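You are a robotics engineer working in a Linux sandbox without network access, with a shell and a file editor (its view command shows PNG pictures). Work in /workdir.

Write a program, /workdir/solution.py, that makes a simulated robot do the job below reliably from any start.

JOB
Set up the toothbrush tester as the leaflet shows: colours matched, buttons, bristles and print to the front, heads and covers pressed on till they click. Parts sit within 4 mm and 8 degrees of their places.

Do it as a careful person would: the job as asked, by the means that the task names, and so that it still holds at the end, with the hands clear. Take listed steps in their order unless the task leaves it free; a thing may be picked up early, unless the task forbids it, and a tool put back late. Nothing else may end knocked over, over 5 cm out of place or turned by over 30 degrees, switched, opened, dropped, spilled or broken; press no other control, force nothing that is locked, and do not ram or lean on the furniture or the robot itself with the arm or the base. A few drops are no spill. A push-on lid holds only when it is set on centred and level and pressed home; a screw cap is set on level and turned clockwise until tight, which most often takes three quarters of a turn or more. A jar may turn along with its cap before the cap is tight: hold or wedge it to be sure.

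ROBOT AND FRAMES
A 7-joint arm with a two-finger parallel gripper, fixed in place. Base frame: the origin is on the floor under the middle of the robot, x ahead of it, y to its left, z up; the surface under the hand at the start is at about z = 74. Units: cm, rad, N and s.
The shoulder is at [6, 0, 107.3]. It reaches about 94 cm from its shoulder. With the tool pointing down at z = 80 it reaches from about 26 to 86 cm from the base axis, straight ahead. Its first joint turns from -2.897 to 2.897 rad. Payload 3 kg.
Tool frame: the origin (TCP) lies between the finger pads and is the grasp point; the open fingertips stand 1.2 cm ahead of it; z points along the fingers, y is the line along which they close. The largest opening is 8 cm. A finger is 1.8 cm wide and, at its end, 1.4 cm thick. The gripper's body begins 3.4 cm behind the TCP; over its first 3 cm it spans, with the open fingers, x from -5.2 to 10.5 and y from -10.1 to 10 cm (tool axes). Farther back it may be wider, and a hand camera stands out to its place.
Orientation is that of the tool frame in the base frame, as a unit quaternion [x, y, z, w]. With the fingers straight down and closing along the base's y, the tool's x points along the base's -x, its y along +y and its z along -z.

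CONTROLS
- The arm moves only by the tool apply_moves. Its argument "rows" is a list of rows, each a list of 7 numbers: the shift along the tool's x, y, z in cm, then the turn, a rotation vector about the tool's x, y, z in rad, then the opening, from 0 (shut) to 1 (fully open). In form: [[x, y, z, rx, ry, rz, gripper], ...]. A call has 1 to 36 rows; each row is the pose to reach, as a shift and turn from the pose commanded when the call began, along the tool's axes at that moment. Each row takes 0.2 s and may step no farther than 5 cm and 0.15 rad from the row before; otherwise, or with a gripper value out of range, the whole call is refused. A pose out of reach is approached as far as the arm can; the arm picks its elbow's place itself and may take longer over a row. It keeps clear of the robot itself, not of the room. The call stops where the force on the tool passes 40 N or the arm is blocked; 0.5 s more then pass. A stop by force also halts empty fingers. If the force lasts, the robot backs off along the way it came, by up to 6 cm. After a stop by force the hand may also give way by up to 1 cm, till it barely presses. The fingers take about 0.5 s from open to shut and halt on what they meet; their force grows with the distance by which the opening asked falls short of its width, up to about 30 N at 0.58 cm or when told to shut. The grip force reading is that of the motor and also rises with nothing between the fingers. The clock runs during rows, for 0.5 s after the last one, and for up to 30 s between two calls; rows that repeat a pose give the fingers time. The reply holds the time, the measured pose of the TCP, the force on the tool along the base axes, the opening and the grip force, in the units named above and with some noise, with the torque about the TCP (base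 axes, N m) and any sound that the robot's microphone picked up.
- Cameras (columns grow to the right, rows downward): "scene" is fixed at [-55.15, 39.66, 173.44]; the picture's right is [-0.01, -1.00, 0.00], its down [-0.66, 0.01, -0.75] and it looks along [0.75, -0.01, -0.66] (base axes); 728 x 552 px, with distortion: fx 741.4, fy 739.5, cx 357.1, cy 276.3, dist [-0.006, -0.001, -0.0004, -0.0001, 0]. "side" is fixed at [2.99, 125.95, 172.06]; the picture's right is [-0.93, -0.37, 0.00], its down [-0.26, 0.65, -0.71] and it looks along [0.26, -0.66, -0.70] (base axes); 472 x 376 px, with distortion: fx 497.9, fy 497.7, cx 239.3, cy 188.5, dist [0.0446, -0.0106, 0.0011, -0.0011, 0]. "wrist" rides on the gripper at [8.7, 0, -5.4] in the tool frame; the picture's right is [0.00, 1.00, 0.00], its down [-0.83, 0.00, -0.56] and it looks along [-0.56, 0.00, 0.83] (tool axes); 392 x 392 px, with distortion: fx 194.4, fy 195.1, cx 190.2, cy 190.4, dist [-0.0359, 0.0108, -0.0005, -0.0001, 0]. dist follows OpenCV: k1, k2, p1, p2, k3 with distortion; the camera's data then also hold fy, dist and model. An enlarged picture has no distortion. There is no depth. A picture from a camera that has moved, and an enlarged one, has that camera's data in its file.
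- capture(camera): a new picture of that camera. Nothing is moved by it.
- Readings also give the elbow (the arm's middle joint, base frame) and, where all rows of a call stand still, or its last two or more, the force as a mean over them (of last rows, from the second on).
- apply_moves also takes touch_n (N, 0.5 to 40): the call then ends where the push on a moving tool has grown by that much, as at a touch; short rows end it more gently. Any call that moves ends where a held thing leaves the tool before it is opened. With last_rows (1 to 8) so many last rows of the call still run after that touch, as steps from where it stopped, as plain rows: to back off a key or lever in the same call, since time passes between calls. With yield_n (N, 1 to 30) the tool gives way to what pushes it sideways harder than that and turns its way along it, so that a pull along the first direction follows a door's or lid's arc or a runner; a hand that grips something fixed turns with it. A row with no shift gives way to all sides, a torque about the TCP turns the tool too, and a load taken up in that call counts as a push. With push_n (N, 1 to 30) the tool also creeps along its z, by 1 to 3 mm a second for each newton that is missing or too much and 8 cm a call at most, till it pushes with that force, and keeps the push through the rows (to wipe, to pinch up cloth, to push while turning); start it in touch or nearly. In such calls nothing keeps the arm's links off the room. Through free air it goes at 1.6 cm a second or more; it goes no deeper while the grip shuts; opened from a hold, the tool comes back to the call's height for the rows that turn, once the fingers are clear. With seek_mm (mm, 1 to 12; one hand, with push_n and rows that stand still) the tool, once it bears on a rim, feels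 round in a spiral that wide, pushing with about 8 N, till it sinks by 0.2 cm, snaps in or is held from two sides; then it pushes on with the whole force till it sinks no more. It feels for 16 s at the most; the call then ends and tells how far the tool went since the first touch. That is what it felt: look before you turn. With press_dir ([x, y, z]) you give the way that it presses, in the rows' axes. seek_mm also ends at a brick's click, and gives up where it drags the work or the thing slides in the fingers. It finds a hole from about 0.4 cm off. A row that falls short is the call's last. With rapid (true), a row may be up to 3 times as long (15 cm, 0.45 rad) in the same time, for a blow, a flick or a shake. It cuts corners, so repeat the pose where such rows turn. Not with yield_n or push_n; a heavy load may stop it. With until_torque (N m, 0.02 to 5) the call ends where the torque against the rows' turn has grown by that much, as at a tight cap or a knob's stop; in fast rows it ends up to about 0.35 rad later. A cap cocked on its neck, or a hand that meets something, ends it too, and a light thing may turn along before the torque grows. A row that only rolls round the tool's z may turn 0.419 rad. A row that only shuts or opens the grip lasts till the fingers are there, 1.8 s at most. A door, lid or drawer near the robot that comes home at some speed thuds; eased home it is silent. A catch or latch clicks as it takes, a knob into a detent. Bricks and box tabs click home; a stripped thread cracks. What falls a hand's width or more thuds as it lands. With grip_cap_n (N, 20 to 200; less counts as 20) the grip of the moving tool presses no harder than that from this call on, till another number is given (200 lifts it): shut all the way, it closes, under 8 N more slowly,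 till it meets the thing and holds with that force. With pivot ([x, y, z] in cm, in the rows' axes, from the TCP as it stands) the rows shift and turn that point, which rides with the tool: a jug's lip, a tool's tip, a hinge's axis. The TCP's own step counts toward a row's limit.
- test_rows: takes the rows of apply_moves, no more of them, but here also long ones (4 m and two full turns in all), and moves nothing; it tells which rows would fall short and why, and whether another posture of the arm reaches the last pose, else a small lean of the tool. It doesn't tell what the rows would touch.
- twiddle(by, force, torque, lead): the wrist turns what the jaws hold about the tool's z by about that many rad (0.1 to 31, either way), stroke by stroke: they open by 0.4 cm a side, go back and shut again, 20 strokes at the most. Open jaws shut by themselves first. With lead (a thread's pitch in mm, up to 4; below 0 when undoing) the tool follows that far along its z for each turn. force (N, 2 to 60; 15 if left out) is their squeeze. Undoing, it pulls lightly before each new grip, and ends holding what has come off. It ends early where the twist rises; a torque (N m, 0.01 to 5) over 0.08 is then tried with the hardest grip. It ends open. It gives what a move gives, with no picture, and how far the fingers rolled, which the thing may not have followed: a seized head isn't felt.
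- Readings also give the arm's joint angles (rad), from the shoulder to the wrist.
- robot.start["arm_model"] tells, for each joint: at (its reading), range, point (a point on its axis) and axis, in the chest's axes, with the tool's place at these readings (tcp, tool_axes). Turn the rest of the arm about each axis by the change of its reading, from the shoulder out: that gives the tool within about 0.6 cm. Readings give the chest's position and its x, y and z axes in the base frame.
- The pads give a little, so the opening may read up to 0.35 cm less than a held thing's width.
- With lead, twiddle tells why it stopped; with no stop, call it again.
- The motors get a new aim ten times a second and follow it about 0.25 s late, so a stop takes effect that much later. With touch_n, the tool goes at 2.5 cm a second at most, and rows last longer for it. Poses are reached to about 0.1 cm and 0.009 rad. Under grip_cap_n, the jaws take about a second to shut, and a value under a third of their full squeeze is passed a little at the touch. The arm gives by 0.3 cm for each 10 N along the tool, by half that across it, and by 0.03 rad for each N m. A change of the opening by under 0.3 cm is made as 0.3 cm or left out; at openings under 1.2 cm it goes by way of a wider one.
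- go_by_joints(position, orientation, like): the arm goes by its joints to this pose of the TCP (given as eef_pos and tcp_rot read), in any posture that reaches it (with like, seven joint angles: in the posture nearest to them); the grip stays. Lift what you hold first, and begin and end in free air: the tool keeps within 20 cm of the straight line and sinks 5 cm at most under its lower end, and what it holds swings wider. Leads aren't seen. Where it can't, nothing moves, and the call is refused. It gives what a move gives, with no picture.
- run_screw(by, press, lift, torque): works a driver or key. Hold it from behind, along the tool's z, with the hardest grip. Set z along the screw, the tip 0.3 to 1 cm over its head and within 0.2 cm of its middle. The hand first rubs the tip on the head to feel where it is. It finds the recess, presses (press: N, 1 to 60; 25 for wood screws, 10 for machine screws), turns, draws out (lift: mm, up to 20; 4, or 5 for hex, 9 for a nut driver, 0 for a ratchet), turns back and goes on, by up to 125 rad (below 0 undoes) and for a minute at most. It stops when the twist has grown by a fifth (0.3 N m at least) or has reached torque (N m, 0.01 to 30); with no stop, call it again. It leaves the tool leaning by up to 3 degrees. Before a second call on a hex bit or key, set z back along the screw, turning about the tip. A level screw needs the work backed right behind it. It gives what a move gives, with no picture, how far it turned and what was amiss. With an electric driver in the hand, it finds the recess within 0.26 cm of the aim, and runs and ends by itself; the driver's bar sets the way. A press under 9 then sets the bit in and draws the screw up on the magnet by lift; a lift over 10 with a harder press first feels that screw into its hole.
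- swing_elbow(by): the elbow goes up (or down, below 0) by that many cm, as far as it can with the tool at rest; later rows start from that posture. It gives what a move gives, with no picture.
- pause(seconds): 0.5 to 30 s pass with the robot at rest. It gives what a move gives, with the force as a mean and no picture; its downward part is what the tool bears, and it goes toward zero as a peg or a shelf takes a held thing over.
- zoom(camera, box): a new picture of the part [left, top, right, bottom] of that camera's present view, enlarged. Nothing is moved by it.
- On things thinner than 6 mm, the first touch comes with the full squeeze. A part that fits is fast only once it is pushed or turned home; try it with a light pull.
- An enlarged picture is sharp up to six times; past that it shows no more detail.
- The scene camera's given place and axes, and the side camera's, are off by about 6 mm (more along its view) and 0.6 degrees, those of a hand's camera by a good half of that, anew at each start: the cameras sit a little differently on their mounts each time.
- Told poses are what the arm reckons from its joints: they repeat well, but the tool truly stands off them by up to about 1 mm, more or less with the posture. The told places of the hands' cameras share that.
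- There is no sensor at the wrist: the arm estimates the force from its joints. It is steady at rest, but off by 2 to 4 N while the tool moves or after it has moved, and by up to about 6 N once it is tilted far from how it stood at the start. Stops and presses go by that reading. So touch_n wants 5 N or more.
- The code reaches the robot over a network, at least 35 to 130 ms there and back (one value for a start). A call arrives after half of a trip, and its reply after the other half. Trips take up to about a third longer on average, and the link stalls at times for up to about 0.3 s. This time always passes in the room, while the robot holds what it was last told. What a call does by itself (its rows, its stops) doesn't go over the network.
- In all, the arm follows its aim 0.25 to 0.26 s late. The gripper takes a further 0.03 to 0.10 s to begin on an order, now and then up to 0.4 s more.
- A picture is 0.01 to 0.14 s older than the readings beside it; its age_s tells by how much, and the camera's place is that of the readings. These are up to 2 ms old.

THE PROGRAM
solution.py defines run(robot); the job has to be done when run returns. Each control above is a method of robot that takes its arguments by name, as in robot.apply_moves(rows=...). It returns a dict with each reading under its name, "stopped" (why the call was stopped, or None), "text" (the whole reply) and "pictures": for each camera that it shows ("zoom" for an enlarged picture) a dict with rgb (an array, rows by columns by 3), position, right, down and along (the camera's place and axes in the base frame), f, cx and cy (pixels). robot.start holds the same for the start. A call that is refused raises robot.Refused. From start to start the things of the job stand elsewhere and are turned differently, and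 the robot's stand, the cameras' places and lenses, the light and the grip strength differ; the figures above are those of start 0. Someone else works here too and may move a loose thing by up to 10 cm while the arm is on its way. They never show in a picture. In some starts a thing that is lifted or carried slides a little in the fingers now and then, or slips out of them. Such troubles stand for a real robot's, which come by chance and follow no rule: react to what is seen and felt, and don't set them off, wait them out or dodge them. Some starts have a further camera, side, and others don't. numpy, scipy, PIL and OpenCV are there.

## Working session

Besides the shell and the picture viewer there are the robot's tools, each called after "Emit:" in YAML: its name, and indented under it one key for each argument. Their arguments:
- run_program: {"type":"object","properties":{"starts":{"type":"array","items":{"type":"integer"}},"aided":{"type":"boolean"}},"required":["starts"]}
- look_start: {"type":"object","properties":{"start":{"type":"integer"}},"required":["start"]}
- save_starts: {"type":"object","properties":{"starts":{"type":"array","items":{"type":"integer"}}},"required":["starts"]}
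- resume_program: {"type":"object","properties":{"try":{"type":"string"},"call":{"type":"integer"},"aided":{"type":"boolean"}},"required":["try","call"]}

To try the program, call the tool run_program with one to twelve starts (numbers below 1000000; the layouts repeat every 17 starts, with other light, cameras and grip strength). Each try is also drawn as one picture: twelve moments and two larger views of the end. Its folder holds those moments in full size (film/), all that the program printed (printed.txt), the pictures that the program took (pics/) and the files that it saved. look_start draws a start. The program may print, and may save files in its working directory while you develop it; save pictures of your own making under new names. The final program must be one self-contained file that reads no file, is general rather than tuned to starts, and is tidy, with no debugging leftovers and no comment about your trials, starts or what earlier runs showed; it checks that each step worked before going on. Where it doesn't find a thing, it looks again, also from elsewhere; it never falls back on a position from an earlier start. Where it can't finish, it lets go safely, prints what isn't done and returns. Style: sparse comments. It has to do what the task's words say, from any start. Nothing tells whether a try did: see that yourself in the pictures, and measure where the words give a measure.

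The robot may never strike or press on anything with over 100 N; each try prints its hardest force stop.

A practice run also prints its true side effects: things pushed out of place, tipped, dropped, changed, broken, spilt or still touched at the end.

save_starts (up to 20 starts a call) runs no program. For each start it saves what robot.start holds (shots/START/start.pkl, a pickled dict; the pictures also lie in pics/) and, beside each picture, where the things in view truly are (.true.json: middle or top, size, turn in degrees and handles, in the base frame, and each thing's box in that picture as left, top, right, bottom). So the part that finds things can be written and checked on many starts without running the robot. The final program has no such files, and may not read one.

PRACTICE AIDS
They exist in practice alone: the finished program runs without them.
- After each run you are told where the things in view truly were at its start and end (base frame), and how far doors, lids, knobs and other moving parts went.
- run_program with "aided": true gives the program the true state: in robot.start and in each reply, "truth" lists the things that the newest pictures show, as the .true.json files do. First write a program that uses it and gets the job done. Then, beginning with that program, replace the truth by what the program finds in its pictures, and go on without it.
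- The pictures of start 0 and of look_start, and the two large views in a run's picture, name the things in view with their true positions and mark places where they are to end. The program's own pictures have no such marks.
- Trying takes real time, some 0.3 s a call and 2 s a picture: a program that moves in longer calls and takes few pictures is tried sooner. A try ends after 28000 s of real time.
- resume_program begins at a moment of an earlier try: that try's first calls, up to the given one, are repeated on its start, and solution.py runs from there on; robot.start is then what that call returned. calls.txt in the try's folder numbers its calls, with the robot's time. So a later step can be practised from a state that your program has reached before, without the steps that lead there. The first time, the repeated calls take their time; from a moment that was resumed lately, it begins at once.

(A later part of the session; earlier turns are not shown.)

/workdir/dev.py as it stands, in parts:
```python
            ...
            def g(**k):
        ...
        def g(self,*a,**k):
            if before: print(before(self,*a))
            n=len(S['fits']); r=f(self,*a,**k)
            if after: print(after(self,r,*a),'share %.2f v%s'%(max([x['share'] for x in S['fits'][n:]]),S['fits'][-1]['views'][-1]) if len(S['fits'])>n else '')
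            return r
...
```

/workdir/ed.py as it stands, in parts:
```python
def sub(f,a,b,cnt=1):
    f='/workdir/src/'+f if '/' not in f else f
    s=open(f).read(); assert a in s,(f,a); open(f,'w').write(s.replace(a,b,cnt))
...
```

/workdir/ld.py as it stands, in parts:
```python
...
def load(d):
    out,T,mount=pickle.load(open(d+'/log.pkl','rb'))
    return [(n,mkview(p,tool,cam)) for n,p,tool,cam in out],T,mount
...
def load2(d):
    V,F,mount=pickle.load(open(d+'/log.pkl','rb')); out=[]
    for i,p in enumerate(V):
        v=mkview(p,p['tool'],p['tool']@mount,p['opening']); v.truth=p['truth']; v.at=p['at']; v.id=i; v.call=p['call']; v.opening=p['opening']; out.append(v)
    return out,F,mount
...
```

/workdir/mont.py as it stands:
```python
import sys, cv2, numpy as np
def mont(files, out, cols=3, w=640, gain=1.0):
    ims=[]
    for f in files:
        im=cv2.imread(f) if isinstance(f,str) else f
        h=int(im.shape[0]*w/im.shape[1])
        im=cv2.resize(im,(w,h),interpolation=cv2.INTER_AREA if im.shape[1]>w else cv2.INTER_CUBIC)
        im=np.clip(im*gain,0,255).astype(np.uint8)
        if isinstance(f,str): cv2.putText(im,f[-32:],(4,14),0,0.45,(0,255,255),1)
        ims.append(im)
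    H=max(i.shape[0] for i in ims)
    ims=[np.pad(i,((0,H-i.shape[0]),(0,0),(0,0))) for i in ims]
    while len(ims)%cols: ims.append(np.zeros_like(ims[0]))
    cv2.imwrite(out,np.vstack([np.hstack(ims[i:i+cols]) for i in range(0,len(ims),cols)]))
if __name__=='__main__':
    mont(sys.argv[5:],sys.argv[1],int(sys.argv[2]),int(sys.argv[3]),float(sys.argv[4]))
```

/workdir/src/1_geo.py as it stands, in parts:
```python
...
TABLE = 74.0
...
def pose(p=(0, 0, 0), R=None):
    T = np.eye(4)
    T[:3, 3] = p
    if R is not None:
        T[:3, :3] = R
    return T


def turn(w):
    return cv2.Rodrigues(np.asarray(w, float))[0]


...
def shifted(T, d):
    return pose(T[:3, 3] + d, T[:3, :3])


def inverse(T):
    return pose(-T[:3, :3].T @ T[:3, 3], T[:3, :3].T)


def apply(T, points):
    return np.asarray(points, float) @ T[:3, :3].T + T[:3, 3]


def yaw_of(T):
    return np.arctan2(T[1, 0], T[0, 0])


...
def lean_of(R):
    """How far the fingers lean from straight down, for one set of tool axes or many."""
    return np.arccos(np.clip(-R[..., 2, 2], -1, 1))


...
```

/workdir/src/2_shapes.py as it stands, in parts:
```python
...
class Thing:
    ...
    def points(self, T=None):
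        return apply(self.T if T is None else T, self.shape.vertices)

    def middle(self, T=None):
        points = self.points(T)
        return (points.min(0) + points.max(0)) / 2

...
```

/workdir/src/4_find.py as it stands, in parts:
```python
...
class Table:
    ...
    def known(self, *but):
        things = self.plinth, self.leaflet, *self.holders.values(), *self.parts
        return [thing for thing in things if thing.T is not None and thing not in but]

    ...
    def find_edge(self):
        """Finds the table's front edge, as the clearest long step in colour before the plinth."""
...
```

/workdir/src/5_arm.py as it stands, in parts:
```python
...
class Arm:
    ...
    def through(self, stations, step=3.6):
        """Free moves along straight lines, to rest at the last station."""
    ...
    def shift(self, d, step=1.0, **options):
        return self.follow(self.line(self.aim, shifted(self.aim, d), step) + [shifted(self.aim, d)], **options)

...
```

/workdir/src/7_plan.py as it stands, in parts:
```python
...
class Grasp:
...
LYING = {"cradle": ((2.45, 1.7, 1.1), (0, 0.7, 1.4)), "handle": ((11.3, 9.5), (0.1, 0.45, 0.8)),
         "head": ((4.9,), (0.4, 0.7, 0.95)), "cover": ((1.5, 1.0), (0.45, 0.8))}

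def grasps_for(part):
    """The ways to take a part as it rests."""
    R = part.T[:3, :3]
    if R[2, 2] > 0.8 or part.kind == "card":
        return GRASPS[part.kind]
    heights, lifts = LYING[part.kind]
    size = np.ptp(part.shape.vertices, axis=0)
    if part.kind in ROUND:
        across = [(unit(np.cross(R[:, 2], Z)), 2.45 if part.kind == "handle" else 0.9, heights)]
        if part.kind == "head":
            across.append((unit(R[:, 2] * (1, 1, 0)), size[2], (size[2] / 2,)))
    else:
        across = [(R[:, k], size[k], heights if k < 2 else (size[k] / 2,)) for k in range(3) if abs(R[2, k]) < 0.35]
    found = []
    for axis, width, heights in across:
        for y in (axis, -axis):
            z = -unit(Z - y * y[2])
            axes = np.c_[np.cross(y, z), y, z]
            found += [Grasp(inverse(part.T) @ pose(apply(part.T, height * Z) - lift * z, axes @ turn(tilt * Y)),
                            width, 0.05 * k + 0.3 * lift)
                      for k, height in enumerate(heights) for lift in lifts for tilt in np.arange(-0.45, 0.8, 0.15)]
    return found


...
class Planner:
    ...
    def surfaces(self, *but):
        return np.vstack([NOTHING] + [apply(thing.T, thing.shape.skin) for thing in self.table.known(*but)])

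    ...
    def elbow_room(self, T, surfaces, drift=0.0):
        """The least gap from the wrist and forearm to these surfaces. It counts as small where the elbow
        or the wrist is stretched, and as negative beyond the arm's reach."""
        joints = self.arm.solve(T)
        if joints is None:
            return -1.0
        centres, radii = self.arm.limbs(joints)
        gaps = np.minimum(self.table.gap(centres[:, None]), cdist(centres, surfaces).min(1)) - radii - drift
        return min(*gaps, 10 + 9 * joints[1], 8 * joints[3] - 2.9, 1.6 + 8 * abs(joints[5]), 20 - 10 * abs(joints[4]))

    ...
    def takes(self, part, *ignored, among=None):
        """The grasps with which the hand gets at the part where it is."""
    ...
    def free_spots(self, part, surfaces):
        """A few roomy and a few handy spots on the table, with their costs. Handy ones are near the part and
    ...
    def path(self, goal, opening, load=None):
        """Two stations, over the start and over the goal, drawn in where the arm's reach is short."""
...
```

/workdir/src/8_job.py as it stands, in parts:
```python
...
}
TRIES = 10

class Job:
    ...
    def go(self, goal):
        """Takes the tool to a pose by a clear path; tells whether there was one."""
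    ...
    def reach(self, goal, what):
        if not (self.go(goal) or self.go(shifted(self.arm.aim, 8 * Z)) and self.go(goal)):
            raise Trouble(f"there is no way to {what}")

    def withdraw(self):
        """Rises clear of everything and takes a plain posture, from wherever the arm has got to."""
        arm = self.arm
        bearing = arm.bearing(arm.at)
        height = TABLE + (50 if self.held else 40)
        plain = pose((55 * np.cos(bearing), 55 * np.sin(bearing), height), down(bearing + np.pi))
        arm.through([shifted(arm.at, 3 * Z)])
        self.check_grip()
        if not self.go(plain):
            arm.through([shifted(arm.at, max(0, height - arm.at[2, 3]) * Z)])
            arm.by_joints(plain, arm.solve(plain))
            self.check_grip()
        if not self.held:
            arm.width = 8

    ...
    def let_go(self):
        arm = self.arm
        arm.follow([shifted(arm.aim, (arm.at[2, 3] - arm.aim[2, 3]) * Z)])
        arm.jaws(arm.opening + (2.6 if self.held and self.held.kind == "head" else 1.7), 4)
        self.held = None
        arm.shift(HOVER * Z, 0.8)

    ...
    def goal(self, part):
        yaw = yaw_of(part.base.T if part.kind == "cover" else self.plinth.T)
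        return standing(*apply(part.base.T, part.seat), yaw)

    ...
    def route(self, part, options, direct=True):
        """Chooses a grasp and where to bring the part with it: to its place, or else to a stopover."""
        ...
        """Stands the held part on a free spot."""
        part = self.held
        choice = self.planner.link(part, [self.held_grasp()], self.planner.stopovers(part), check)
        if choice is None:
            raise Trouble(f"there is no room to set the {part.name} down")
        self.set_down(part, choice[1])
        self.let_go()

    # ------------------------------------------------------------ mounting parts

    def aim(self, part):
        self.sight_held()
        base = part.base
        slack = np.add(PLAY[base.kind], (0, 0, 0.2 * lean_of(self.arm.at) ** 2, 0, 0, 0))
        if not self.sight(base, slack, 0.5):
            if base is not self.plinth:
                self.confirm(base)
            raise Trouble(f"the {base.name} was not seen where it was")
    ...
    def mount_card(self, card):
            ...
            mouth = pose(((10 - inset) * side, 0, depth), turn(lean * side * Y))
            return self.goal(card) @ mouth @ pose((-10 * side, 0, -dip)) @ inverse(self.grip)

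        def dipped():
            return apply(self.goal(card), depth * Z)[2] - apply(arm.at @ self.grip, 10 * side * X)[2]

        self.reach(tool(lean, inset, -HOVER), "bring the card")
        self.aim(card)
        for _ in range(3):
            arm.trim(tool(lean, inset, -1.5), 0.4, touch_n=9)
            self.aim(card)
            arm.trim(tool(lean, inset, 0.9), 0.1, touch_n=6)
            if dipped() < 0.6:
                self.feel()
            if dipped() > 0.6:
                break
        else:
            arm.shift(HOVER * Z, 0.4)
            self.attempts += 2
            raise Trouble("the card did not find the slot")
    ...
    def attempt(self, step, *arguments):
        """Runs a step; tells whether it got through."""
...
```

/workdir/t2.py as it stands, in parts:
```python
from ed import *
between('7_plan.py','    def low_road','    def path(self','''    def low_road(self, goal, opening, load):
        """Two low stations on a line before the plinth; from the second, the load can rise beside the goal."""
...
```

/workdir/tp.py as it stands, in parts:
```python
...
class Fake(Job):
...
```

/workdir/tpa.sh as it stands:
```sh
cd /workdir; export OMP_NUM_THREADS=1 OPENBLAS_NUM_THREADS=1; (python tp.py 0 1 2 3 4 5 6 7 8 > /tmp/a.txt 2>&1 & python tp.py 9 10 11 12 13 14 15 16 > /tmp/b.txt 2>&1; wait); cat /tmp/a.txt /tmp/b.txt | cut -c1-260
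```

```bash
cd /workdir && cp -r src src_old12 && cat ld.py ed.py && cat > /tmp/r1.py <<'E'
import sys; sys.path.insert(0,'/workdir')
from tp import *
views,fits,mount=pickle.load(open('runs/037_start341/log.pkl','rb'))
P=[f['T'] for f in fits if f['kind']=='plinth'][-1]
for vid in (93,96,99,105,119):
    T=[f['T'] for f in fits if f['kind']=='head' and f['ink']=='pink' and f['views'][-1]==vid and f['share']>.8][-1]
    j=Fake(1); t=j.table
    T=t.plinth.T@inverse(P)@T
    for p in t.parts[:7]: p.T=j.goal(p); p.done=True
    p=t.parts[7]; p.T=shifted(T,(TABLE-p.points(T)[:,2].min())*Z); p.fallen=True
    t0=time.time(); tk=j.planner.takes(p); t1=time.time(); r=j.route(p,tk)
    print(vid,apply(inverse(t.plinth.T),p.middle()).round(1),(inverse(t.plinth.T)@T)[:3,2].round(2),len(tk),r is not None,'%.1f %.1f'%(t1-t0,time.time()-t1),[(round(g.width,1),round(lean_of(g.T),2),round(g.cost,2)) for g in tk][:8])
E
python /tmp/r1.py
```

```text
import glob, pickle, json
exec(''.join(open(f).read() for f in sorted(glob.glob('/workdir/src/[1-8]*.py'))))
from mont import mont
np.set_printoptions(precision=3,suppress=True,linewidth=200)
def mkview(p,tool,cam,opening=8):
    v=View(p,cam,[apply(tool,q) for q in finger_pieces(opening)+[box((-3, 2.0), (-10, 10), (-5, -3.4))]]); v.tool=tool; return v
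def load(d):
    out,T,mount=pickle.load(open(d+'/log.pkl','rb'))
    return [(n,mkview(p,tool,cam)) for n,p,tool,cam in out],T,mount
def bgr(v,gain=1.4): return np.clip(v.rgb[:,:,::-1]*gain,0,255).astype(np.uint8).copy()
def truth(s):
    T={}
    for f in glob.glob(f'/workdir/shots/{s%17}/pics/*.true.json'):
        for t in json.load(open(f))['things']: T[(t['name'],tuple(t['centre']))]=t
    return list(T.values())

import os
KIND={'brush cradle':('cradle','white'),'back card':('card','sky'),'tester plinth':('plinth','blue'),'leaflet':('leaflet','white')}
def tthings(tr):
    out=[]
    for t in tr:
        n=t['name']; w=n.split()
        kind,ink=KIND.get(n) or ((n,'grey') if 'holder' in n else (w[-1],w[0]))
        T=standing(*t['centre'][:2],t['foot_top_z'][0],np.radians(t['yaw']))
        if kind=='head': T=T@pose((0,0.09,0))
        if kind=='leaflet': T=T@pose((0,-9.65,0))
        if not any(o.kind==kind and o.ink==ink and norm(o.T[:3,3]-T[:3,3])<0.5 for o in out): out.append(Thing(kind,ink,T))
    return out
def runtruth(d):
    s=int(d.split('start')[-1]); tr=truth(s)
    if os.path.exists(d+'/truth.pkl'): tr=pickle.load(open(d+'/truth.pkl','rb'))+tr
    return tthings(tr)
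RUNS=['runs/009_start8']+[f'runs/010_start{s}' for s in (1,3,6,9,11,12,13,14)]
def overlay(im,v,th,T=None,col=(0,255,255),k=1):
    T=th.T if T is None else T
    for p,n,ink in outline(v,th,T,step=3):
        for q in v.project(apply(T,p)): cv2.circle(im,(int((q[0]+.5)*k),int((q[1]+.5)*k)),0,col,-1)

def load2(d):
    V,F,mount=pickle.load(open(d+'/log.pkl','rb')); out=[]
    for i,p in enumerate(V):
        v=mkview(p,p['tool'],p['tool']@mount,p['opening']); v.truth=p['truth']; v.at=p['at']; v.id=i; v.call=p['call']; v.opening=p['opening']; out.append(v)
    return out,F,mount
def others_of(f): return [Thing(k,i,T) for k,i,T in f['others']]
def show(v,th,T,others=(),k=1,crop=False,gain=1.3,reach=2.5):
    im=bgr(v,gain); sc=in_front(v,th,T,others); p,n,found,clear=matches(v,th,T,reach,sc); px=v.project(apply(T,p)); o=np.zeros(2)
    if crop:
        q=v.project(th.points(T)); c=(q.min(0)+q.max(0))/2; h=int(np.ptp(q,axis=0).max()/2+8); o=(c-h).astype(int)
        im=cv2.warpAffine(im,np.float32([[1,0,-o[0]],[0,1,-o[1]]]),(2*h,2*h)); k=392/(2*h)
    im=cv2.resize(im,None,fx=k,fy=k,interpolation=cv2.INTER_CUBIC); s=v.scale(th.middle(T))
    for q,f,nn,c in zip(px,found,n,clear):
        ok=c>.3 and abs((f-q)@nn)<1+.012*s
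        cv2.circle(im,tuple(((q-o+.5)*k).astype(int)),1,(0,255,255) if ok else (0,0,255),-1)
    cv2.putText(im,f'v{v.id}',(3,12),0,.4,(0,255,0),1)
    return im
def lastfit(F,vid,kind=None):
    c=[f for f in F if f['views']==[vid] and kind in (None,f['kind'])]; return max(c,key=lambda f:f['share'])
def heldview(v):
    v.blind=v.draw([apply(v.tool,box((-3, 2.0), (-10, 10), (-5, -3.4)))],grow=2+int(v.f/150)); return v
def fingers(v): return Thing("fingers", "grey", v.at, shape=Shape([(p, None) for p in finger_pieces(v.opening)]))
def vtruth(V,kind,ink=None):
    for v in V:
        for k,i,t in v.truth:
            if k==kind and ink in (None,i): return tthings([t])[0]
def sub(f,a,b,cnt=1):
    f='/workdir/src/'+f if '/' not in f else f
    s=open(f).read(); assert a in s,(f,a); open(f,'w').write(s.replace(a,b,cnt))
def between(f,a,b,new):
    f='/workdir/src/'+f if '/' not in f else f
    s=open(f).read(); i=s.index(a); j=s.index(b,i) if b else len(s); open(f,'w').write(s[:i]+new+s[j:])
93 [-6.8 -8.8  0.8] [-0.92  0.38 -0.07] 0 False 0.2 0.5 []
96 [-9.8 -8.6  0.8] [-0.92  0.39 -0.08] 2 False 0.2 4.6 [(np.float64(6.9), np.float64(1.65), np.float64(0.74)), (np.float64(6.9), np.float64(1.65), np.float64(0.45))]
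99 [-12.5  -7.3   0.8] [-0.92  0.39 -0.07] 2 False 0.2 4.6 [(np.float64(6.9), np.float64(1.64), np.float64(0.64)), (np.float64(6.9), np.float64(1.64), np.float64(0.37))]
105 [-17.9  -4.9   1. ] [-0.93  0.37 -0.06] 24 True 0.4 0.8 [(0.9, np.float64(1.94), np.float64(0.53)), (0.9, np.float64(1.94), np.float64(0.6)), (0.9, np.float64(1.64), np.float64(0.18)), (0.9, np.float64(1.79), np.float64(0.33)), (0.9, np.float64(1.64), 0.21), (0.9, np.float64(1.49), np.float64(0.22)), (0.9, np.float64(1.34), np.float64(0.25)), (0.9, np.float64(1.79), np.float64(0.38))]
119 [-21.1  -0.7   1.1] [-0.93  0.36 -0.08] 31 True 0.3 0.7 [(np.float64(6.9), np.float64(1.65), np.float64(0.18)), (np.float64(6.9), np.float64(1.65), np.float64(0.15)), (np.float64(6.9), np.float64(1.65), 0.12), (np.float64(6.9), np.float64(1.65), np.float64(0.17)), (np.float64(6.9), np.float64(1.65), 0.21), (np.float64(6.9), np.float64(1.65), 0.21), (np.float64(6.9), np.float64(1.65), 0.21), (np.float64(6.9), np.float64(1.65), np.float64(0.21))]
```

```bash
cd /workdir && cat > /tmp/r1.py <<'E'
import sys; sys.path.insert(0,'/workdir')
from tp import *
V,fits,mount=load2('runs/037_start341')
for vid,wide in ((105,range(83,88)),(119,range(106,111)),(139,range(129,134))):
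    f=[f for f in fits if f['kind']=='head' and f['ink']=='pink' and f['views'][-1]==vid and f['share']>.8][-1]
    j=Fake(1); t=j.table; del t.bare; t.views=[V[i] for i in wide]; print([round(V[i].f) for i in wide])
    pool=list(f['others'])
    for th in [t.plinth,t.leaflet,*t.holders.values(),*t.parts]:
        x=[p for p in pool if p[:2]==(th.kind,th.ink)]
        if x: th.T=x[0][2]; pool=[p for p in pool if p is not x[0]]
    t.edge=None; t.find_edge()
    for p in t.parts[:7]: p.done=True
    p=t.parts[7]; p.T=shifted(f['T'],(TABLE-p.points(f['T'])[:,2].min())*Z); p.fallen=True
    S=j.planner.surfaces(p)
    print([(tuple(apply(inverse(t.plinth.T),s)[:2].round().astype(int).tolist()),round(float(c),1)) for s,c in j.planner.free_spots(p,S)])
    t0=time.time(); tk=j.planner.takes(p); t1=time.time(); r=j.route(p,tk)
    print(vid,apply(inverse(t.plinth.T),p.middle()).round(1),(inverse(t.plinth.T)@p.T)[:3,2].round(2),len(tk),r is not None and (apply(inverse(t.plinth.T),r[1][:3,3]).round(),r[1][2,2]),'%.1f %.1f'%(t1-t0,time.time()-t1),[(round(float(g.width),1),round(float(lean_of(g.T)),2)) for g in tk][:30])
print([(x.name,apply(inverse(t.plinth.T),x.middle()).round().tolist()) for x in t.known() if not x.done], t.plinth.T[:3,3], yaw_of(t.plinth.T))
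E
python /tmp/r1.py
```

```text
[189, 189, 189, 189, 189]
[((-27, -18), 1.6), ((-18, -18), 1.5), ((-36, -18), 1.8), ((-30, -9), 0.5), ((-9, -18), 1.7), ((-24, -12), 0.3), ((-21, -9), 0.5), ((-33, -12), 0.7), ((-18, -12), 0.7), ((-36, -9), 0.8)]
105 [-17.9  -4.8   1. ] [-0.93  0.37 -0.06] 19 (array([-22., -15.,   1.]), np.float64(-0.06449928267286753)) 0.4 0.5 [(0.9, 1.94), (0.9, 1.94), (0.9, 1.64), (0.9, 1.79), (0.9, 1.64), (0.9, 1.49), (0.9, 1.34), (0.9, 1.79), (0.9, 1.64), (0.9, 1.49), (0.9, 1.34), (6.9, 1.63), (6.9, 1.63), (6.9, 1.63), (6.9, 1.63), (6.9, 1.63), (6.9, 1.63), (6.9, 1.63), (6.9, 1.62)]
[189, 189, 189, 189, 189]
[((-27, -18), 1.6), ((-18, -18), 1.6), ((-36, -18), 1.8), ((-30, -9), 0.5), ((-9, -18), 1.8), ((-24, -12), 0.3), ((-21, -9), 0.6), ((-33, -12), 0.7), ((-18, -12), 0.8), ((-36, -9), 0.8)]
119 [-21.1  -0.6   1.1] [-0.93  0.36 -0.08] 31 (array([-27., -12.,   1.]), np.float64(-0.07932217369150951)) 0.3 0.4 [(6.9, 1.65), (6.9, 1.65), (6.9, 1.65), (6.9, 1.65), (6.9, 1.65), (6.9, 1.65), (6.9, 1.65), (6.9, 1.65), (6.9, 1.64), (6.9, 1.65), (6.9, 1.65), (6.9, 1.65), (6.9, 1.65), (6.9, 1.65), (6.9, 1.65), (6.9, 1.65), (6.9, 1.64), (6.9, 1.65), (6.9, 1.65), (6.9, 1.65), (6.9, 1.65), (6.9, 1.64), (6.9, 1.64), (6.9, 1.63), (6.9, 1.65), (6.9, 1.65), (6.9, 1.65), (6.9, 1.65), (6.9, 1.64), (6.9, 1.64)]
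[189, 189, 189, 189, 189]
[((-27, -15), 1.0), ((-18, -18), 1.7), ((-36, -18), 1.8), ((-9, -18), 2.0), ((-33, -9), 0.6), ((-24, -12), 0.4), ((-27, -9), 0.5), ((-30, -12), 0.5), ((-21, -9), 0.7), ((-36, -12), 0.7)]
139 [-31.2   1.2   0.9] [-0.44  0.9  -0.02] 12 (array([-26.,  -9.,   1.]), np.float64(-0.021001792014311668)) 0.2 0.6 [(0.9, 1.59), (0.9, 1.74), (0.9, 1.89), (0.9, 1.59), (0.9, 1.74), (0.9, 1.89), (0.9, 1.89), (0.9, 1.74), (0.9, 1.59), (0.9, 1.89), (0.9, 1.74), (0.9, 1.59)]
[('plinth', [0.0, 0.0, 2.0]), ('leaflet', [-2.0, 30.0, 13.0]), ('handle holder', [-28.0, 8.0, 2.0]), ('head holder', [23.0, -6.0, 1.0]), ('poster holder', [22.0, 13.0, 1.0]), ('pink head', [-31.0, 1.0, 1.0]), ('black head', [23.0, -6.0, 5.0]), ('teal cover', [25.0, -14.0, 1.0]), ('pink cover', [27.0, -19.0, 1.0]), ('black cover', [19.0, -17.0, 1.0]), ('card', [22.0, 13.0, 7.0])] [39.925 47.104 74.043] -0.7837166486260985
```

```bash
cd /workdir && cat src/*.py > /tmp/cur.py; diff /tmp/cur.py runs/037_start341/solution.py | head -30; python - <<'E'
import pickle,numpy as np
for n in (0,1,2,9):
    s=pickle.load(open(f'/workdir/shots/{n}/start.pkl','rb')); print(s['chest position'], s['arm_model']['point'][0])
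E
head -30 runs/037_start341/calls.txt | cut -c1-250; sed -n 1,12p runs/037_start341/out.txt | cut -c1-200; grep -n "call 395" -A12 runs/037_start341/out.txt | cut -c1-250
```

```text
2046a2047,2172
> 
> # ---- development harness
> import sys, pickle, traceback, time as _time
> _run=run
> def _tt(tr):
>     KIND={'brush cradle':('cradle','white'),'back card':('card','sky'),'tester plinth':('plinth','blue'),'leaflet':('leaflet','white')}
>     out=[]
>     for t in tr:
>         n=t['name']; w=n.split(); kind,ink=KIND.get(n) or ((n,'grey') if 'holder' in n else (w[-1],w[0])); out.append((kind,ink,t))
>     return out
> def run(robot):
>     global fit
>     sys.stdout=open('out.txt','w',buffering=1); np.set_printoptions(precision=2,suppress=True,linewidth=200)
>     S=dict(truth=[],n=0,t=0,views=[],fits=[],last={},q=[])
>     def uv(p):
>         T=S['job'].plinth.T; return None if T is None else apply(inverse(T),p).round(1)
>     S['uv']=uv
>     class R:
>         start=robot.start; Refused=robot.Refused
>         def __getattr__(self,name):
>             f=getattr(robot,name)
>             def g(**k):
>                 if name=='apply_moves' and 'job' in S and globals().get('meddle'): meddle(S,k)
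>                 r=f(**k); S['n']+=1; S['t']=r.get('time_s',S['t']); S['text']=r.get('text','') if name=='apply_moves' else S.get('text','')
>                 if 'joint angles' in r and name!='zoom': S['q'].append((S['n'],r['joint angles'],r['eef_pos'],r['tcp_rot']))
>                 if r.get('truth'):
>                     S['truth']=_tt(r['truth'])
>                     for kind,ink,t in S['truth']:
>                         if kind=='cradle': continue
[0.01, -0.0, 107.3] [6.0, 0.0, 0.0]
[-0.01, 0.0, 107.27] [6.0, 0.0, 0.0]
[-0.0, -0.0, 107.29] [6.0, 0.0, 0.0]
[-0.0, -0.02, 107.3] [6.0, 0.0, 0.0]
1 0.1 s capture
2 1.2 s apply_moves
3 4.2 s apply_moves
4 5.2 s go_by_joints
5 6.2 s apply_moves
6 6.2 s zoom
7 10.5 s apply_moves
8 11.7 s go_by_joints
9 12.7 s apply_moves
10 12.7 s zoom
11 15.3 s apply_moves
12 16.2 s apply_moves
13 16.3 s zoom
14 19.2 s apply_moves
15 19.3 s zoom
16 21.5 s apply_moves
17 22.7 s go_by_joints
18 24.4 s apply_moves
19 24.5 s zoom
20 27.1 s apply_moves
21 28.4 s go_by_joints
22 28.4 s zoom
23 34.0 s apply_moves
24 35.1 s go_by_joints
25 37.0 s apply_moves
26 37.1 s zoom
27 42.3 s apply_moves
28 42.3 s zoom
29 50.1 s apply_moves
30 50.2 s zoom
PLAN [(6, 18), (7, 18), (8, 18), (10, 13)]
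  calibrate 0.24 [-0.11 -0.15  0.14] [-0.16  0.35 -0.08] err [-0.12  0.08  0.15] yaw 0.1 tilt 0.0/0 
  stock  share 1.00 v5
TAKE cradle call 40 t 65.5
  sight cradle True err [-0.05  0.08  0.  ] yaw -0.0 tilt 0.0/0 share 1.00 v12
  grasp [-0.    0.04  2.53] yaw -90 lean 0.25 opening 3.91 share 1.00 v12
  held True op 3.91 slip [ 0.    0.   -0.04] [ 0.09 -0.03 -0.01] err [-0.04  0.01  0.03] yaw -0.0 tilt 0.1/0 share 0.93 v13
MOUNT cradle call 48 t 83.5
  held True op 3.91 slip [ 0.02  0.   -0.05] [ 0.05 -0.04  0.03] err [-0.06  0.11  0.07] yaw 0.3 tilt 0.3/0 share 0.95 v14
  sight plinth True err [-0.08  0.1   0.15] yaw 0.1 tilt 0.0/0 share 0.95 v15
  held True op 3.91 slip [ 0.03  0.   -0.06] [ 0.06 -0.09  0.02] err [-0.05  0.05  0.05] yaw -0.2 tilt 0.3/0 share 1.00 v16
  sight plinth True err [-0.09  0.12  0.16] yaw 0.1 tilt 0.0/0 share 0.80 v17
147:SURVEY call 395
148-  stock pink head err [ 0.32 -0.5   0.1 ] yaw -173.0 tilt 90.0/94; black cover err [-0.36  0.55  0.05] yaw -13.6 tilt 0.0/0 share 1.00 v110
149-TAKE pink head call 412 t 764.7
150-  examined err [-0.06  0.06 -0.05] yaw 0.1 tilt 94.4/94 up [-0.   -1.   -0.08] uv [-17.9  -4.8   0.7] share 0.95 v113
151-FREE pink head call 422 t 784.9
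152-DRAG pink head call 422 t 784.9
153-   !! pink brush head [23.8, 56.4, 74.7] 23.0 -> [24.6, 58.8, 75.5] 20.0 tilt 108 uv [-19.1  -2.5   1.5]
154-   !! pink brush head [24.6, 58.8, 75.5] 20.0 -> [24.5, 58.6, 74.7] 24.0 tilt 94 uv [-19.   -2.7   0.7]
155-  examined err [-0.15  0.02 -0.06] yaw -0.2 tilt 94.3/94 up [-0.01 -1.   -0.07] uv [-19.   -2.8   0.7] share 0.93 v116
156-FREE pink head call 439 t 828.5
157-DRAG pink head call 439 t 828.5
158-   !! pink brush head [24.5, 58.6, 74.7] 24.0 -> [24.5, 61.5, 74.7] 24.0 tilt 94 uv [-21.1  -0.7   0.7]
159-  examined err [-0.09  0.09 -0.06] yaw -0.0 tilt 94.2/94 up [-0.01 -1.   -0.07] uv [-21.   -0.7   0.7] share 0.91 v119
```

```bash
cd /workdir && cat >> /tmp/r1.py <<'E'
print('edge now',inverse(t.plinth.T)@t.edge)
t.views=V[1:6]; t.edge=None; t.find_edge(); print('edge first',inverse(t.plinth.T)@t.edge)
print([ (v.id,v.call,round(v.f)) for v in V[80:142]])
E
python /tmp/r1.py | tail -12 | cut -c1-1500; python - <<'E'
import pickle,numpy as np
np.set_printoptions(precision=2,suppress=True,linewidth=200)
q=pickle.load(open('/workdir/runs/037_start341/q.pkl','rb'))
for m in q:
    if 410<m[0]<426 or 548<m[0]<566: print(m[0],np.array(m[1]),np.array(m[2]),np.array(m[3]))
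E
grep -n "call 538" -A22 runs/037_start341/out.txt | cut -c1-250
```

```text
[((-27, -15), 1.0), ((-18, -18), 1.7), ((-36, -18), 1.8), ((-9, -18), 2.0), ((-33, -9), 0.6), ((-24, -12), 0.4), ((-27, -9), 0.5), ((-30, -12), 0.5), ((-21, -9), 0.7), ((-36, -12), 0.7)]
139 [-31.2   1.2   0.9] [-0.44  0.9  -0.02] 12 (array([-26.,  -9.,   1.]), np.float64(-0.021001792014311668)) 0.2 0.7 [(0.9, 1.59), (0.9, 1.74), (0.9, 1.89), (0.9, 1.59), (0.9, 1.74), (0.9, 1.89), (0.9, 1.89), (0.9, 1.74), (0.9, 1.59), (0.9, 1.89), (0.9, 1.74), (0.9, 1.59)]
[('plinth', [0.0, 0.0, 2.0]), ('leaflet', [-2.0, 30.0, 13.0]), ('handle holder', [-28.0, 8.0, 2.0]), ('head holder', [23.0, -6.0, 1.0]), ('poster holder', [22.0, 13.0, 1.0]), ('pink head', [-31.0, 1.0, 1.0]), ('black head', [23.0, -6.0, 5.0]), ('teal cover', [25.0, -14.0, 1.0]), ('pink cover', [27.0, -19.0, 1.0]), ('black cover', [19.0, -17.0, 1.0]), ('card', [22.0, 13.0, 7.0])] [39.925 47.104 74.043] -0.7837166486260985
edge now [[  1.    0.   -0.   -0. ]
 [  0.    1.    0.  -23.6]
 [ -0.    0.    1.    0. ]
 [  0.    0.    0.    1. ]]
edge first [[  1.    0.   -0.   -0. ]
 [  0.    1.    0.  -23.6]
 [ -0.    0.    1.    0. ]
 [  0.    0.    0.    1. ]]
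[(80, 273, 962), (81, 277, 915), (82, 282, 448), (83, 294, 189), (84, 297, 189), (85, 299, 189), (86, 303, 189), (87, 306, 189), (88, 310, 805), (89, 313, 788), (90, 316, 1053), (91, 325, 806), (92, 328, 772), (93, 331, 1083), (94, 340, 800), (95, 344, 558), (96, 347, 1099), (97, 356, 1053), (98, 360, 558), (99, 362, 1133), (100, 371, 1057), (101, 375, 558), (102, 378, 1133), (103, 388, 1069), (104, 392, 561), (105, 395, 1151), (106, 401, 189), (107, 404, 189), (108, 406, 189), (109, 409, 189), (110, 412, 189), (111, 416, 1069), (112, 420, 556), (113, 422, 1099), (114, 432, 1057), (115, 436, 780), (116, 439, 629), (117, 450, 575), (118, 454, 780), (119, 458, 623), (120, 468, 571), (121, 471, 562), (122, 475, 623), (123, 486, 574), (124, 489, 562), (125, 493, 616), (126, 504, 571), (127, 507, 565), (128, 510, 598), (129, 515, 189), (130, 519, 189), (131, 521, 189), (132, 525, 189), (133, 528, 189), (134, 532, 557), (135, 535, 554), (136, 538, 598), (137, 547, 580), (138, 550, 562), (139, 553, 594), (140, 557, 747), (141, 562, 470)]
411 [ 0.49  0.2  -0.06  1.71 -0.06  1.42 -0.34] [ 59.06  23.77 109.84] [-0.38  0.92 -0.04 -0.09]
413 [ 0.82 -0.18  0.29  2.2   0.12  1.05 -0.81] [ 27.07  46.32 109.84] [ 0.8  -0.6  -0.03 -0.02]
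414 [ 1.1  -0.17  0.02  2.21  0.07  1.04 -0.77] [ 27.12  46.3  109.82] [ 0.8  -0.6  -0.03 -0.02]
415 [ 1.09 -0.1   0.04  2.31  0.08  0.87 -0.78] [ 27.08  46.3  103.28] [ 0.8  -0.6  -0.03 -0.02]
417 [ 1.14  0.11  0.15  2.05 -0.09  0.93  0.87] [ 23.45  55.37 103.3 ] [-0.23  0.97  0.01  0.04]
418 [ 1.14  0.11  0.15  2.05 -0.09  0.93  0.87] [ 23.46  55.36 103.3 ] [-0.23  0.97  0.01  0.04]
419 [ 1.23  0.36  0.04  2.15 -0.13  0.58  0.92] [23.41 55.32 87.69] [-0.23  0.97  0.01  0.04]
421 [ 1.16  0.4   0.1   1.54 -0.01  1.52  0.1 ] [ 25.08  57.54 104.89] [-0.54  0.83 -0.09 -0.13]
423 [ 1.16  0.4   0.1   1.54 -0.01  1.52  0.1 ] [ 25.07  57.54 104.9 ] [-0.54  0.83 -0.09 -0.13]
424 [ 1.18  0.22  0.13  1.84 -0.03  1.08  0.09] [ 22.5   59.25 104.87] [-0.58  0.82 -0.    0.  ]
425 [ 1.27  0.22  0.04  1.84 -0.01  1.08  0.08] [ 22.52  59.28 104.88] [-0.58  0.82  0.   -0.  ]
549 [ 1.39  0.69  0.01  1.59 -0.09  0.81  0.86] [18.84 69.67 87.63] [-0.29  0.95  0.01  0.04]
551 [ 1.01  0.8   0.48  1.49 -0.43  0.96 -1.38] [19.3  70.26 87.68] [ 1.   -0.07  0.01 -0.  ]
552 [ 1.38  0.73  0.01  1.5  -0.03  0.91 -1.59] [19.29 70.23 87.65] [ 1.   -0.07  0.01  0.  ]
554 [ 1.18  0.68  0.23  1.72 -0.37  0.49 -2.74] [19.24 71.31 87.61] [ 0.8   0.58  0.12 -0.09]
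555 [ 1.39  0.66  0.    1.73 -0.09  0.46 -2.92] [19.27 71.37 87.69] [ 0.8   0.58  0.12 -0.09]
556 [ 1.38  0.78  0.01  1.7  -0.12  0.37 -2.89] [19.28 71.3  81.61] [ 0.8   0.58  0.12 -0.09]
558 [ 1.38  0.79  0.01  1.7  -0.13  0.36 -2.89] [19.28 71.34 81.07] [ 0.8   0.58  0.12 -0.09]
559 [ 1.4   0.9  -0.02  1.65 -0.1   0.29 -2.9 ] [19.23 71.18 75.58] [ 0.8   0.58  0.12 -0.09]
560 [ 1.4   0.9  -0.02  1.65 -0.1   0.29 -2.9 ] [19.23 71.18 75.59] [ 0.8   0.58  0.12 -0.09]
561 [ 1.38  0.77  0.01  1.71 -0.12  0.37 -2.89] [19.22 71.18 81.58] [ 0.8   0.58  0.12 -0.09]
563 [ 1.37  0.71  0.02  1.73 -0.13  0.41 -2.89] [19.24 71.21 84.63] [ 0.8   0.58  0.12 -0.09]
564 [ 1.47  0.07 -0.01  1.57 -0.02  1.4  -0.92] [ 13.09  59.76 123.99] [ 0.93 -0.37 -0.   -0.05]
565 [ 1.46 -0.05  0.04  1.7  -0.    1.5   0.11] [  9.98  54.1  124.06] [-0.64  0.77 -0.    0.  ]
177:FREE pink head call 538 t 1080.9
178:DRAG pink head call 538 t 1080.9
179-   !! pink brush head [21.6, 69.5, 74.7] 24.0 -> [18.8, 69.9, 74.7] 71.0 tilt 91 uv [-31.1   1.2   0.7]
180-  examined err [-0.08  0.08 -0.03] yaw -27.5 tilt 91.2/91 up [ 1.   -0.01 -0.02] uv [-31.2   1.1   0.7] share 0.96 v139
181-  sight pink head True err [-0.08  0.02 -0.03] yaw -27.5 tilt 91.2/91 share 0.97 v140
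182-  grasp [ 0.94 -0.01  4.79] yaw 179 lean 1.89 opening 1.08 share 0.97 v140
183-  held True op 1.08 slip [ 0.15  0.19 -0.18] [-0.57  0.9   5.25] err [-0.01  0.12  0.26] yaw -60.2 tilt 90.3/91 share 0.97 v141
184-there is no way to bring the pink head to its place
185-SURVEY call 562
186-  stock  share 1.00 v146
187-  held True op 1.08 slip [-0.15  0.22  0.11] [-0.55 -1.56  6.25] err [ 0.06  0.23 -0.12] yaw -11.4 tilt 98.5/96 share 0.94 v147
188-there is no way to bring the pink head to its place
189-SURVEY call 582
190-  stock  share 1.00 v152
191-  held True op 0.67 slip [-0.48  0.14  1.17] [ -0.2  -10.62  -3.78] err [ 0.03  0.45 -0.3 ] yaw -74.2 tilt 107.5/100 share 0.77 v155
192-there is no way to bring the pink head to its place
193-SURVEY call 603
194-  stock  share 0.99 v160
195-  held True op 0.65 slip [-0.75  0.15  1.3 ] [ -0.18 -10.99  -2.72] err [ 0.25  0.61 -0.49] yaw -74.5 tilt 107.9/100 share 0.91 v163
196-SET_DOWN pink head call 624 t 1273.6
197-  held True op 0.65 slip [-0.81  0.15  1.33] [ -0.2  -10.96  -2.63] err [ 0.56  0.41 -0.5 ] yaw -74.2 tilt 108.0/100 share 0.82 v164
198-   [631] {} uv [ 38.  -14.    2.5] F [1.3, -1.4, -1.8] op 0.0 in row 1: the held thing left the tool 
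199-TAKE pink head call 633 t 1306.5
200-  examined err [ 0.05  0.1  -0.02] yaw -38.6 tilt 91.1/91 up [ 1.   -0.02 -0.02] uv [ 39.  -12.6   0.7] share 0.98 v167
```

```bash
cd /workdir && cat > /tmp/r2.py <<'E'
import sys; sys.path.insert(0,'/workdir')
from tp import *
V,fits,mount=load2('runs/037_start341')
for vid,wide in ((113,range(106,111)),(147,range(142,147)),(163,range(156,161))):
    f=max([f for f in fits if f['kind']=='head' and f['ink']=='pink' and f['views'][-1]==vid],key=lambda f:f['share'])
    j=Fake(1); t=j.table; del t.bare; t.views=[V[i] for i in wide]; print([round(V[i].f) for i in wide])
    pool=list(f['others'])
    for th in [t.plinth,t.leaflet,*t.holders.values(),*t.parts]:
        x=[p for p in pool if p[:2]==(th.kind,th.ink)]
        if x: th.T=x[0][2]; pool=[p for p in pool if p is not x[0]]
    t.edge=None; t.find_edge()
    for p in t.parts[:7]: p.done=True
    p=t.parts[7]; p.T=f['T']; p.fallen=True
    S=j.planner.surfaces(p)
    print([(tuple(apply(inverse(t.plinth.T),s)[:2].round().astype(int).tolist()),round(float(c),1)) for s,c in j.planner.free_spots(p,S)])
    t0=time.time(); tk=j.planner.takes(p) if vid<140 else [Grasp(inverse(p.T)@V[vid].at,V[vid].opening)]; t1=time.time(); r=j.route(p,tk)
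    print(vid,apply(inverse(t.plinth.T),p.middle()).round(1),(inverse(t.plinth.T)@p.T)[:3,2].round(2),len(tk),r is not None and (apply(inverse(t.plinth.T),r[1][:3,3]).round(),r[1][2,2]),'%.1f %.1f'%(t1-t0,time.time()-t1),[(round(float(g.width),1),round(float(lean_of(g.T)),2)) for g in tk][:30])
    print([(x.name,apply(inverse(t.plinth.T),x.middle()).round().tolist()) for x in t.known() if not x.done])
E
python /tmp/r2.py | cut -c1-700
```

```text
[189, 189, 189, 189, 189]
[((-27, -18), 1.6), ((-18, -18), 1.5), ((-36, -18), 1.8), ((-30, -9), 0.5), ((-9, -18), 1.7), ((-24, -12), 0.3), ((-21, -9), 0.5), ((-33, -12), 0.7), ((-18, -12), 0.7), ((-36, -9), 0.8)]
113 [-17.9  -4.8   0.8] [-0.92  0.37 -0.08] 4 False 0.2 4.4 [(0.9, 1.65), (0.9, 1.5), (6.9, 1.64), (6.9, 1.64)]
[('plinth', [0.0, 0.0, 2.0]), ('leaflet', [-2.0, 30.0, 13.0]), ('handle holder', [-28.0, 8.0, 2.0]), ('head holder', [23.0, -6.0, 1.0]), ('poster holder', [22.0, 13.0, 1.0]), ('pink head', [-18.0, -5.0, 1.0]), ('black head', [23.0, -6.0, 5.0]), ('teal cover', [25.0, -14.0, 1.0]), ('pink cover', [27.0, -19.0, 1.0]), ('black cover', [18.0, -17.0, 1.0]), ('card', [22.0, 13.0, 7.0])]
[189, 189, 189, 189, 189]
[((-27, -18), 2.5), ((-18, -18), 2.3), ((-36, -18), 2.7), ((-30, -9), 1.5), ((-9, -18), 2.3), ((39, -12), 0.9), ((36, -9), 1.1), ((-24, -12), 1.2), ((12, -12), 1.2), ((39, -6), 1.3)]
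147 [30.1 -1.4 35. ] [-0.11 -0.98 -0.14] 1 False 0.0 7.2 [(1.1, 1.91)]
[('plinth', [0.0, 0.0, 2.0]), ('leaflet', [-2.0, 30.0, 13.0]), ('handle holder', [-28.0, 8.0, 2.0]), ('head holder', [23.0, -6.0, 1.0]), ('poster holder', [22.0, 13.0, 1.0]), ('pink head', [30.0, -1.0, 35.0]), ('black head', [23.0, -6.0, 5.0]), ('teal cover', [25.0, -14.0, 1.0]), ('pink cover', [27.0, -19.0, 1.0]), ('black cover', [19.0, -17.0, 1.0]), ('card', [22.0, 13.0, 7.0])]
[189, 189, 189, 189, 189]
[((-27, -18), 2.5), ((-18, -18), 2.3), ((-36, -18), 2.7), ((-30, -9), 1.5), ((-9, -18), 2.3), ((39, -12), 0.9), ((36, -9), 1.1), ((-24, -12), 1.2), ((12, -12), 1.2), ((6, -12), 1.3)]
163 [29.9 -0.9 34. ] [ 0.04 -0.95 -0.31] 1 False 0.0 7.2 [(0.7, 2.09)]
[('plinth', [0.0, 0.0, 2.0]), ('leaflet', [-2.0, 30.0, 13.0]), ('handle holder', [-28.0, 8.0, 2.0]), ('head holder', [23.0, -6.0, 1.0]), ('poster holder', [22.0, 13.0, 1.0]), ('pink head', [30.0, -1.0, 34.0]), ('black head', [23.0, -6.0, 5.0]), ('teal cover', [25.0, -14.0, 1.0]), ('pink cover', [27.0, -19.0, 1.0]), ('black cover', [19.0, -17.0, 1.0]), ('card', [22.0, 13.0, 7.0])]
```

```bash
cd /workdir && export OMP_NUM_THREADS=1 OPENBLAS_NUM_THREADS=1 && (N=4 timeout 500 python tm.py cover 1 70 > /tmp/c_before.txt 2>&1 & N=4 timeout 500 python tm.py cradle 1 50 > /tmp/r_before.txt 2>&1; wait); grep -c OK /tmp/c_before.txt /tmp/r_before.txt; grep BAD /tmp/c_before.txt /tmp/r_before.txt | cut -c1-200
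```

```text
/tmp/c_before.txt:31
/tmp/r_before.txt:50
/tmp/c_before.txt:18 BAD 11 [ 4.2 -5. ] ON [1.6 0.  0. ] -9 34s SURVEY SURVEY SURVEY SURVEY | the pink cover is hemmed in; the pink cover is hemmed in; the pink cov
/tmp/c_before.txt:32 BAD 7 [-12.   -1.2] ON [1.6 0.  0. ] 180 44s SURVEY SURVEY SURVEY SURVEY | the teal cover is hemmed in; the teal cover is hemmed in; the teal cov
```

```bash
cd /workdir && cat > /tmp/e1.py <<'E'
import sys; sys.path.insert(0,'/workdir')
from ed import *
sub('7_plan.py','''        """The least gap from the wrist and forearm to these surfaces. It counts as small where the elbow
        or the wrist is stretched, and as negative beyond the arm's reach."""''','''        """The least gap from the wrist and forearm to these surfaces. It counts as small where the elbow is
        stretched or the wrist so straight that it may flip over, and as negative beyond the arm's reach."""''')
sub('7_plan.py','1.6 + 8 * abs(joints[5]), 20 - 10 * abs(joints[4]))','12 * joints[5] - 0.4, 20 - 10 * abs(joints[4]))')
sub('7_plan.py','''"head": ((4.9,), (0.4, 0.7, 0.95)),''','''"head": ((6.3,), (0.7, 1.08)),''')
sub('7_plan.py','''2.45 if part.kind == "handle" else 0.9, heights)]''','''2.45 if part.kind == "handle" else 1.2, heights)]''')
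sub('7_plan.py','''    found = []
    for axis, width, heights in across:''','''    found, centre = [], -0.3 * Y * (part.kind == "head")
    for axis, width, heights in across:''')
sub('7_plan.py','''            found += [Grasp(inverse(part.T) @ pose(apply(part.T, height * Z) - lift * z, axes @ turn(tilt * Y)),
                            width, 0.05 * k + 0.3 * lift)
                      for k, height in enumerate(heights) for lift in lifts for tilt in np.arange(-0.45, 0.8, 0.15)]''','''            for (k, height), lift, tilt in product(enumerate(heights), lifts, np.arange(-0.45, 0.8, 0.15)):
                tool = pose(apply(part.T, centre + height * Z) - lift * z, axes @ turn(tilt * Y))
                found.append(Grasp(inverse(part.T) @ tool, width, 0.05 * k + 0.3 * lift))''')
sub('8_job.py','TRIES = 10','TRIES = 14')
sub('8_job.py','''        if not self.go(plain):
            arm.through([shifted(arm.at, max(0, height''','''        if not self.attempt(self.reach, plain, "withdraw"):
            arm.through([shifted(arm.at, max(0, height''')
sub('8_job.py','''        for _ in range(3):
            if self.held and not self.attempt(self.put_aside):
                self.attempt(self.survey)
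''','''        for last_resort in (self.put_aside, self.put_aside, self.put_aside, self.lower):
            if self.held and not self.attempt(last_resort):
                self.attempt(self.survey)
''')
sub('8_job.py','''    # ------------------------------------------------------------ mounting parts
''','''    def lower(self):
        """Sets the held part down on whatever is under it."""
        self.arm.shift((TABLE - self.held.points()[:, 2].min()) * Z, 0.4, touch_n=7)
        self.let_go()

    # ------------------------------------------------------------ mounting parts
''')
E
python /tmp/e1.py; sh tpa.sh
```

```text
0 11s scar[9,0.00] DOWN[ 12. -12.] RE[9,0.97] SURVEY | the tester is set up
1 16s scar[9,0.00] DOWN[-24. -12.] RE[9,0.97] SURVEY | the tester is set up
2 18s wcra gap4.0 DRAGcradle bcov gap3.7 scar[9,0.00] DOWN[ 39. -12.] RE[9,0.97] SURVEY | the tester is set up
3 14s wcra gap2.6 scar[9,0.00] DOWN[ 30. -12.] RE[9,0.97] SURVEY | the tester is set up
4 9s tcov gap3.9 scar[9,0.97] gap2.6 SURVEY | the tester is set up
5 18s tcov gap3.7 scar[9,0.00] gap3.9 DOWN[-30. -12.] RE[9,0.97] SURVEY | the tester is set up
6 17s tcov gap3.2 scar[9,0.00] DOWN[-24. -12.] RE[9,0.97] SURVEY | the tester is set up
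7 18s scar[9,0.00] DOWN[-24. -12.] RE[9,0.97] SURVEY | the tester is set up
8 80s DOWN[-24. -12.] DOWN[-15. -12.] DOWN[-33. -12.] wcra t0.55 gap2.9 DOWN[  0. -12.] scar[9,0.97] SURVEY | the tester is set up
9 12s wcra gap4.0 tcov gap3.3 pcov gap3.6 bcov gap3.4 scar[9,0.00] DOWN[ 36. -12.] RE[9,0.97] SURVEY | the tester is set up
10 8s FEWVIEWS tcov gap3.7 scar[9,0.97] SURVEY FEWVIEWS | the tester is set up
11 11s bcov t0.50 gap2.9 scar[9,0.00] DOWN[ 24. -12.] RE[9,0.97] SURVEY | the tester is set up
12 10s bcovn t0.50 gap2.0 scar[9,0.00] DOWN[ 18. -12.] RE[9,0.97] SURVEY | the tester is set up
13 14s scar[9,0.00!]s DOWN[-24. -12.] RE[9,0.97] SURVEY | the tester is set up
14 13s phea gap4.0 scar[9,0.00] DOWN[-36. -12.] RE[9,0.97] SURVEY | the tester is set up
15 15s wcra gap2.9 DRAGpink cover scar[9,0.00] DOWN[-21. -12.] RE[9,0.97] SURVEY | the tester is set up
16 23s DOWN[-24. -12.] tcov gap3.8 scar[-9,0.00!] DOWN[-21. -12.] RE[-9,0.97] SURVEY | the tester is set up
```

```bash
cd /workdir && sed -i "s#glob.glob('/workdir/src/\[1-8\]\*.py')#glob.glob('/workdir/'+__import__('os').environ.get('SRC','src')+'/[1-8]*.py')#" ld.py && cat /tmp/a.txt /tmp/b.txt | cut -d' ' -f1,3- > /tmp/new.txt; SRC=src_old12 sh tpa.sh | cut -d' ' -f1,3- > /tmp/old.txt; diff /tmp/old.txt /tmp/new.txt
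```

```text
3c3
< 2 wcra gap2.6 scar[9,0.00] DOWN[ 39. -12.] RE[9,0.97] SURVEY | the tester is set up
---
> 2 wcra gap4.0 DRAGcradle bcov gap3.7 scar[9,0.00] DOWN[ 39. -12.] RE[9,0.97] SURVEY | the tester is set up
5,7c5,7
< 4 scar[9,0.97] gap2.6 SURVEY | the tester is set up
< 5 scar[9,0.00] gap3.9 DOWN[-30. -12.] RE[9,0.97] SURVEY | the tester is set up
< 6 tcov gap4.0 scar[9,0.00] DOWN[-24. -12.] RE[9,0.97] SURVEY | the tester is set up
---
> 4 tcov gap3.9 scar[9,0.97] gap2.6 SURVEY | the tester is set up
> 5 tcov gap3.7 scar[9,0.00] gap3.9 DOWN[-30. -12.] RE[9,0.97] SURVEY | the tester is set up
> 6 tcov gap3.2 scar[9,0.00] DOWN[-24. -12.] RE[9,0.97] SURVEY | the tester is set up
10,11c10,11
< 9 tcov gap3.3 scar[9,0.00] DOWN[ 36. -12.] RE[9,0.97] SURVEY | the tester is set up
< 10 FEWVIEWS tcov gap3.6 scar[9,0.97] SURVEY FEWVIEWS | the tester is set up
---
> 9 wcra gap4.0 tcov gap3.3 pcov gap3.6 bcov gap3.4 scar[9,0.00] DOWN[ 36. -12.] RE[9,0.97] SURVEY | the tester is set up
> 10 FEWVIEWS tcov gap3.7 scar[9,0.97] SURVEY FEWVIEWS | the tester is set up
16,17c16,17
< 15 wcra gap2.9 tcov gap3.9 DRAGpink cover scar[9,0.00] DOWN[-21. -12.] RE[9,0.97] SURVEY | the tester is set up
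< 16 DOWN[-24. -12.] scar[-9,0.00!] DOWN[-21. -12.] RE[-9,0.97] SURVEY | the tester is set up
---
> 15 wcra gap2.9 DRAGpink cover scar[9,0.00] DOWN[-21. -12.] RE[9,0.97] SURVEY | the tester is set up
> 16 DOWN[-24. -12.] tcov gap3.8 scar[-9,0.00!] DOWN[-21. -12.] RE[-9,0.97] SURVEY | the tester is set up
```

```bash
cd /workdir && cat > /tmp/e2.py <<'E'
import sys; sys.path.insert(0,'/workdir')
from ed import *
sub('7_plan.py','''        return min(*gaps, 10 + 9 * joints[1], 8 * joints[3] - 2.9, 12 * joints[5] - 0.4, 20 - 10 * abs(joints[4]))''','''        _, shoulder, _, elbow, twist, bend, _ = joints
        return min(*gaps, 10 + 9 * shoulder, 8 * elbow - 2.9, 0.8 + (11 - 4 * abs(twist)) * bend, 20 - 10 * abs(twist))''')
E
python /tmp/e2.py; sh tpa.sh | cut -d' ' -f1,3- > /tmp/new.txt;  diff /tmp/old.txt /tmp/new.txt
```

```text
3c3
< 2 wcra gap2.6 scar[9,0.00] DOWN[ 39. -12.] RE[9,0.97] SURVEY | the tester is set up
---
> 2 wcra gap2.2 bcov gap3.8 scar[9,0.00] DOWN[ 39. -12.] RE[9,0.97] SURVEY | the tester is set up
7c7
< 6 tcov gap4.0 scar[9,0.00] DOWN[-24. -12.] RE[9,0.97] SURVEY | the tester is set up
---
> 6 scar[9,0.00] DOWN[-24. -12.] RE[9,0.97] SURVEY | the tester is set up
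9,10c9,10
< 8 DOWN[-24. -12.] DOWN[-15. -12.] DOWN[-33. -12.] wcra t0.55 gap2.9 DOWN[  0. -12.] scar[9,0.97] SURVEY | the tester is set up
< 9 tcov gap3.3 scar[9,0.00] DOWN[ 36. -12.] RE[9,0.97] SURVEY | the tester is set up
---
> 8 DOWN[-24. -12.] DOWN[-15. -12.] DOWN[-33. -12.] wcra t0.55 gap2.9 DOWN[  6. -12.] scar[9,0.97] SURVEY | the tester is set up
> 9 tcov gap3.3 pcov gap3.1 bcov gap3.7 scar[9,0.00] DOWN[ 36. -12.] RE[9,0.97] SURVEY | the tester is set up
16c16
< 15 wcra gap2.9 tcov gap3.9 DRAGpink cover scar[9,0.00] DOWN[-21. -12.] RE[9,0.97] SURVEY | the tester is set up
---
> 15 wcra gap2.9 DRAGpink cover scar[9,0.00] DOWN[-21. -12.] RE[9,0.97] SURVEY | the tester is set up
```

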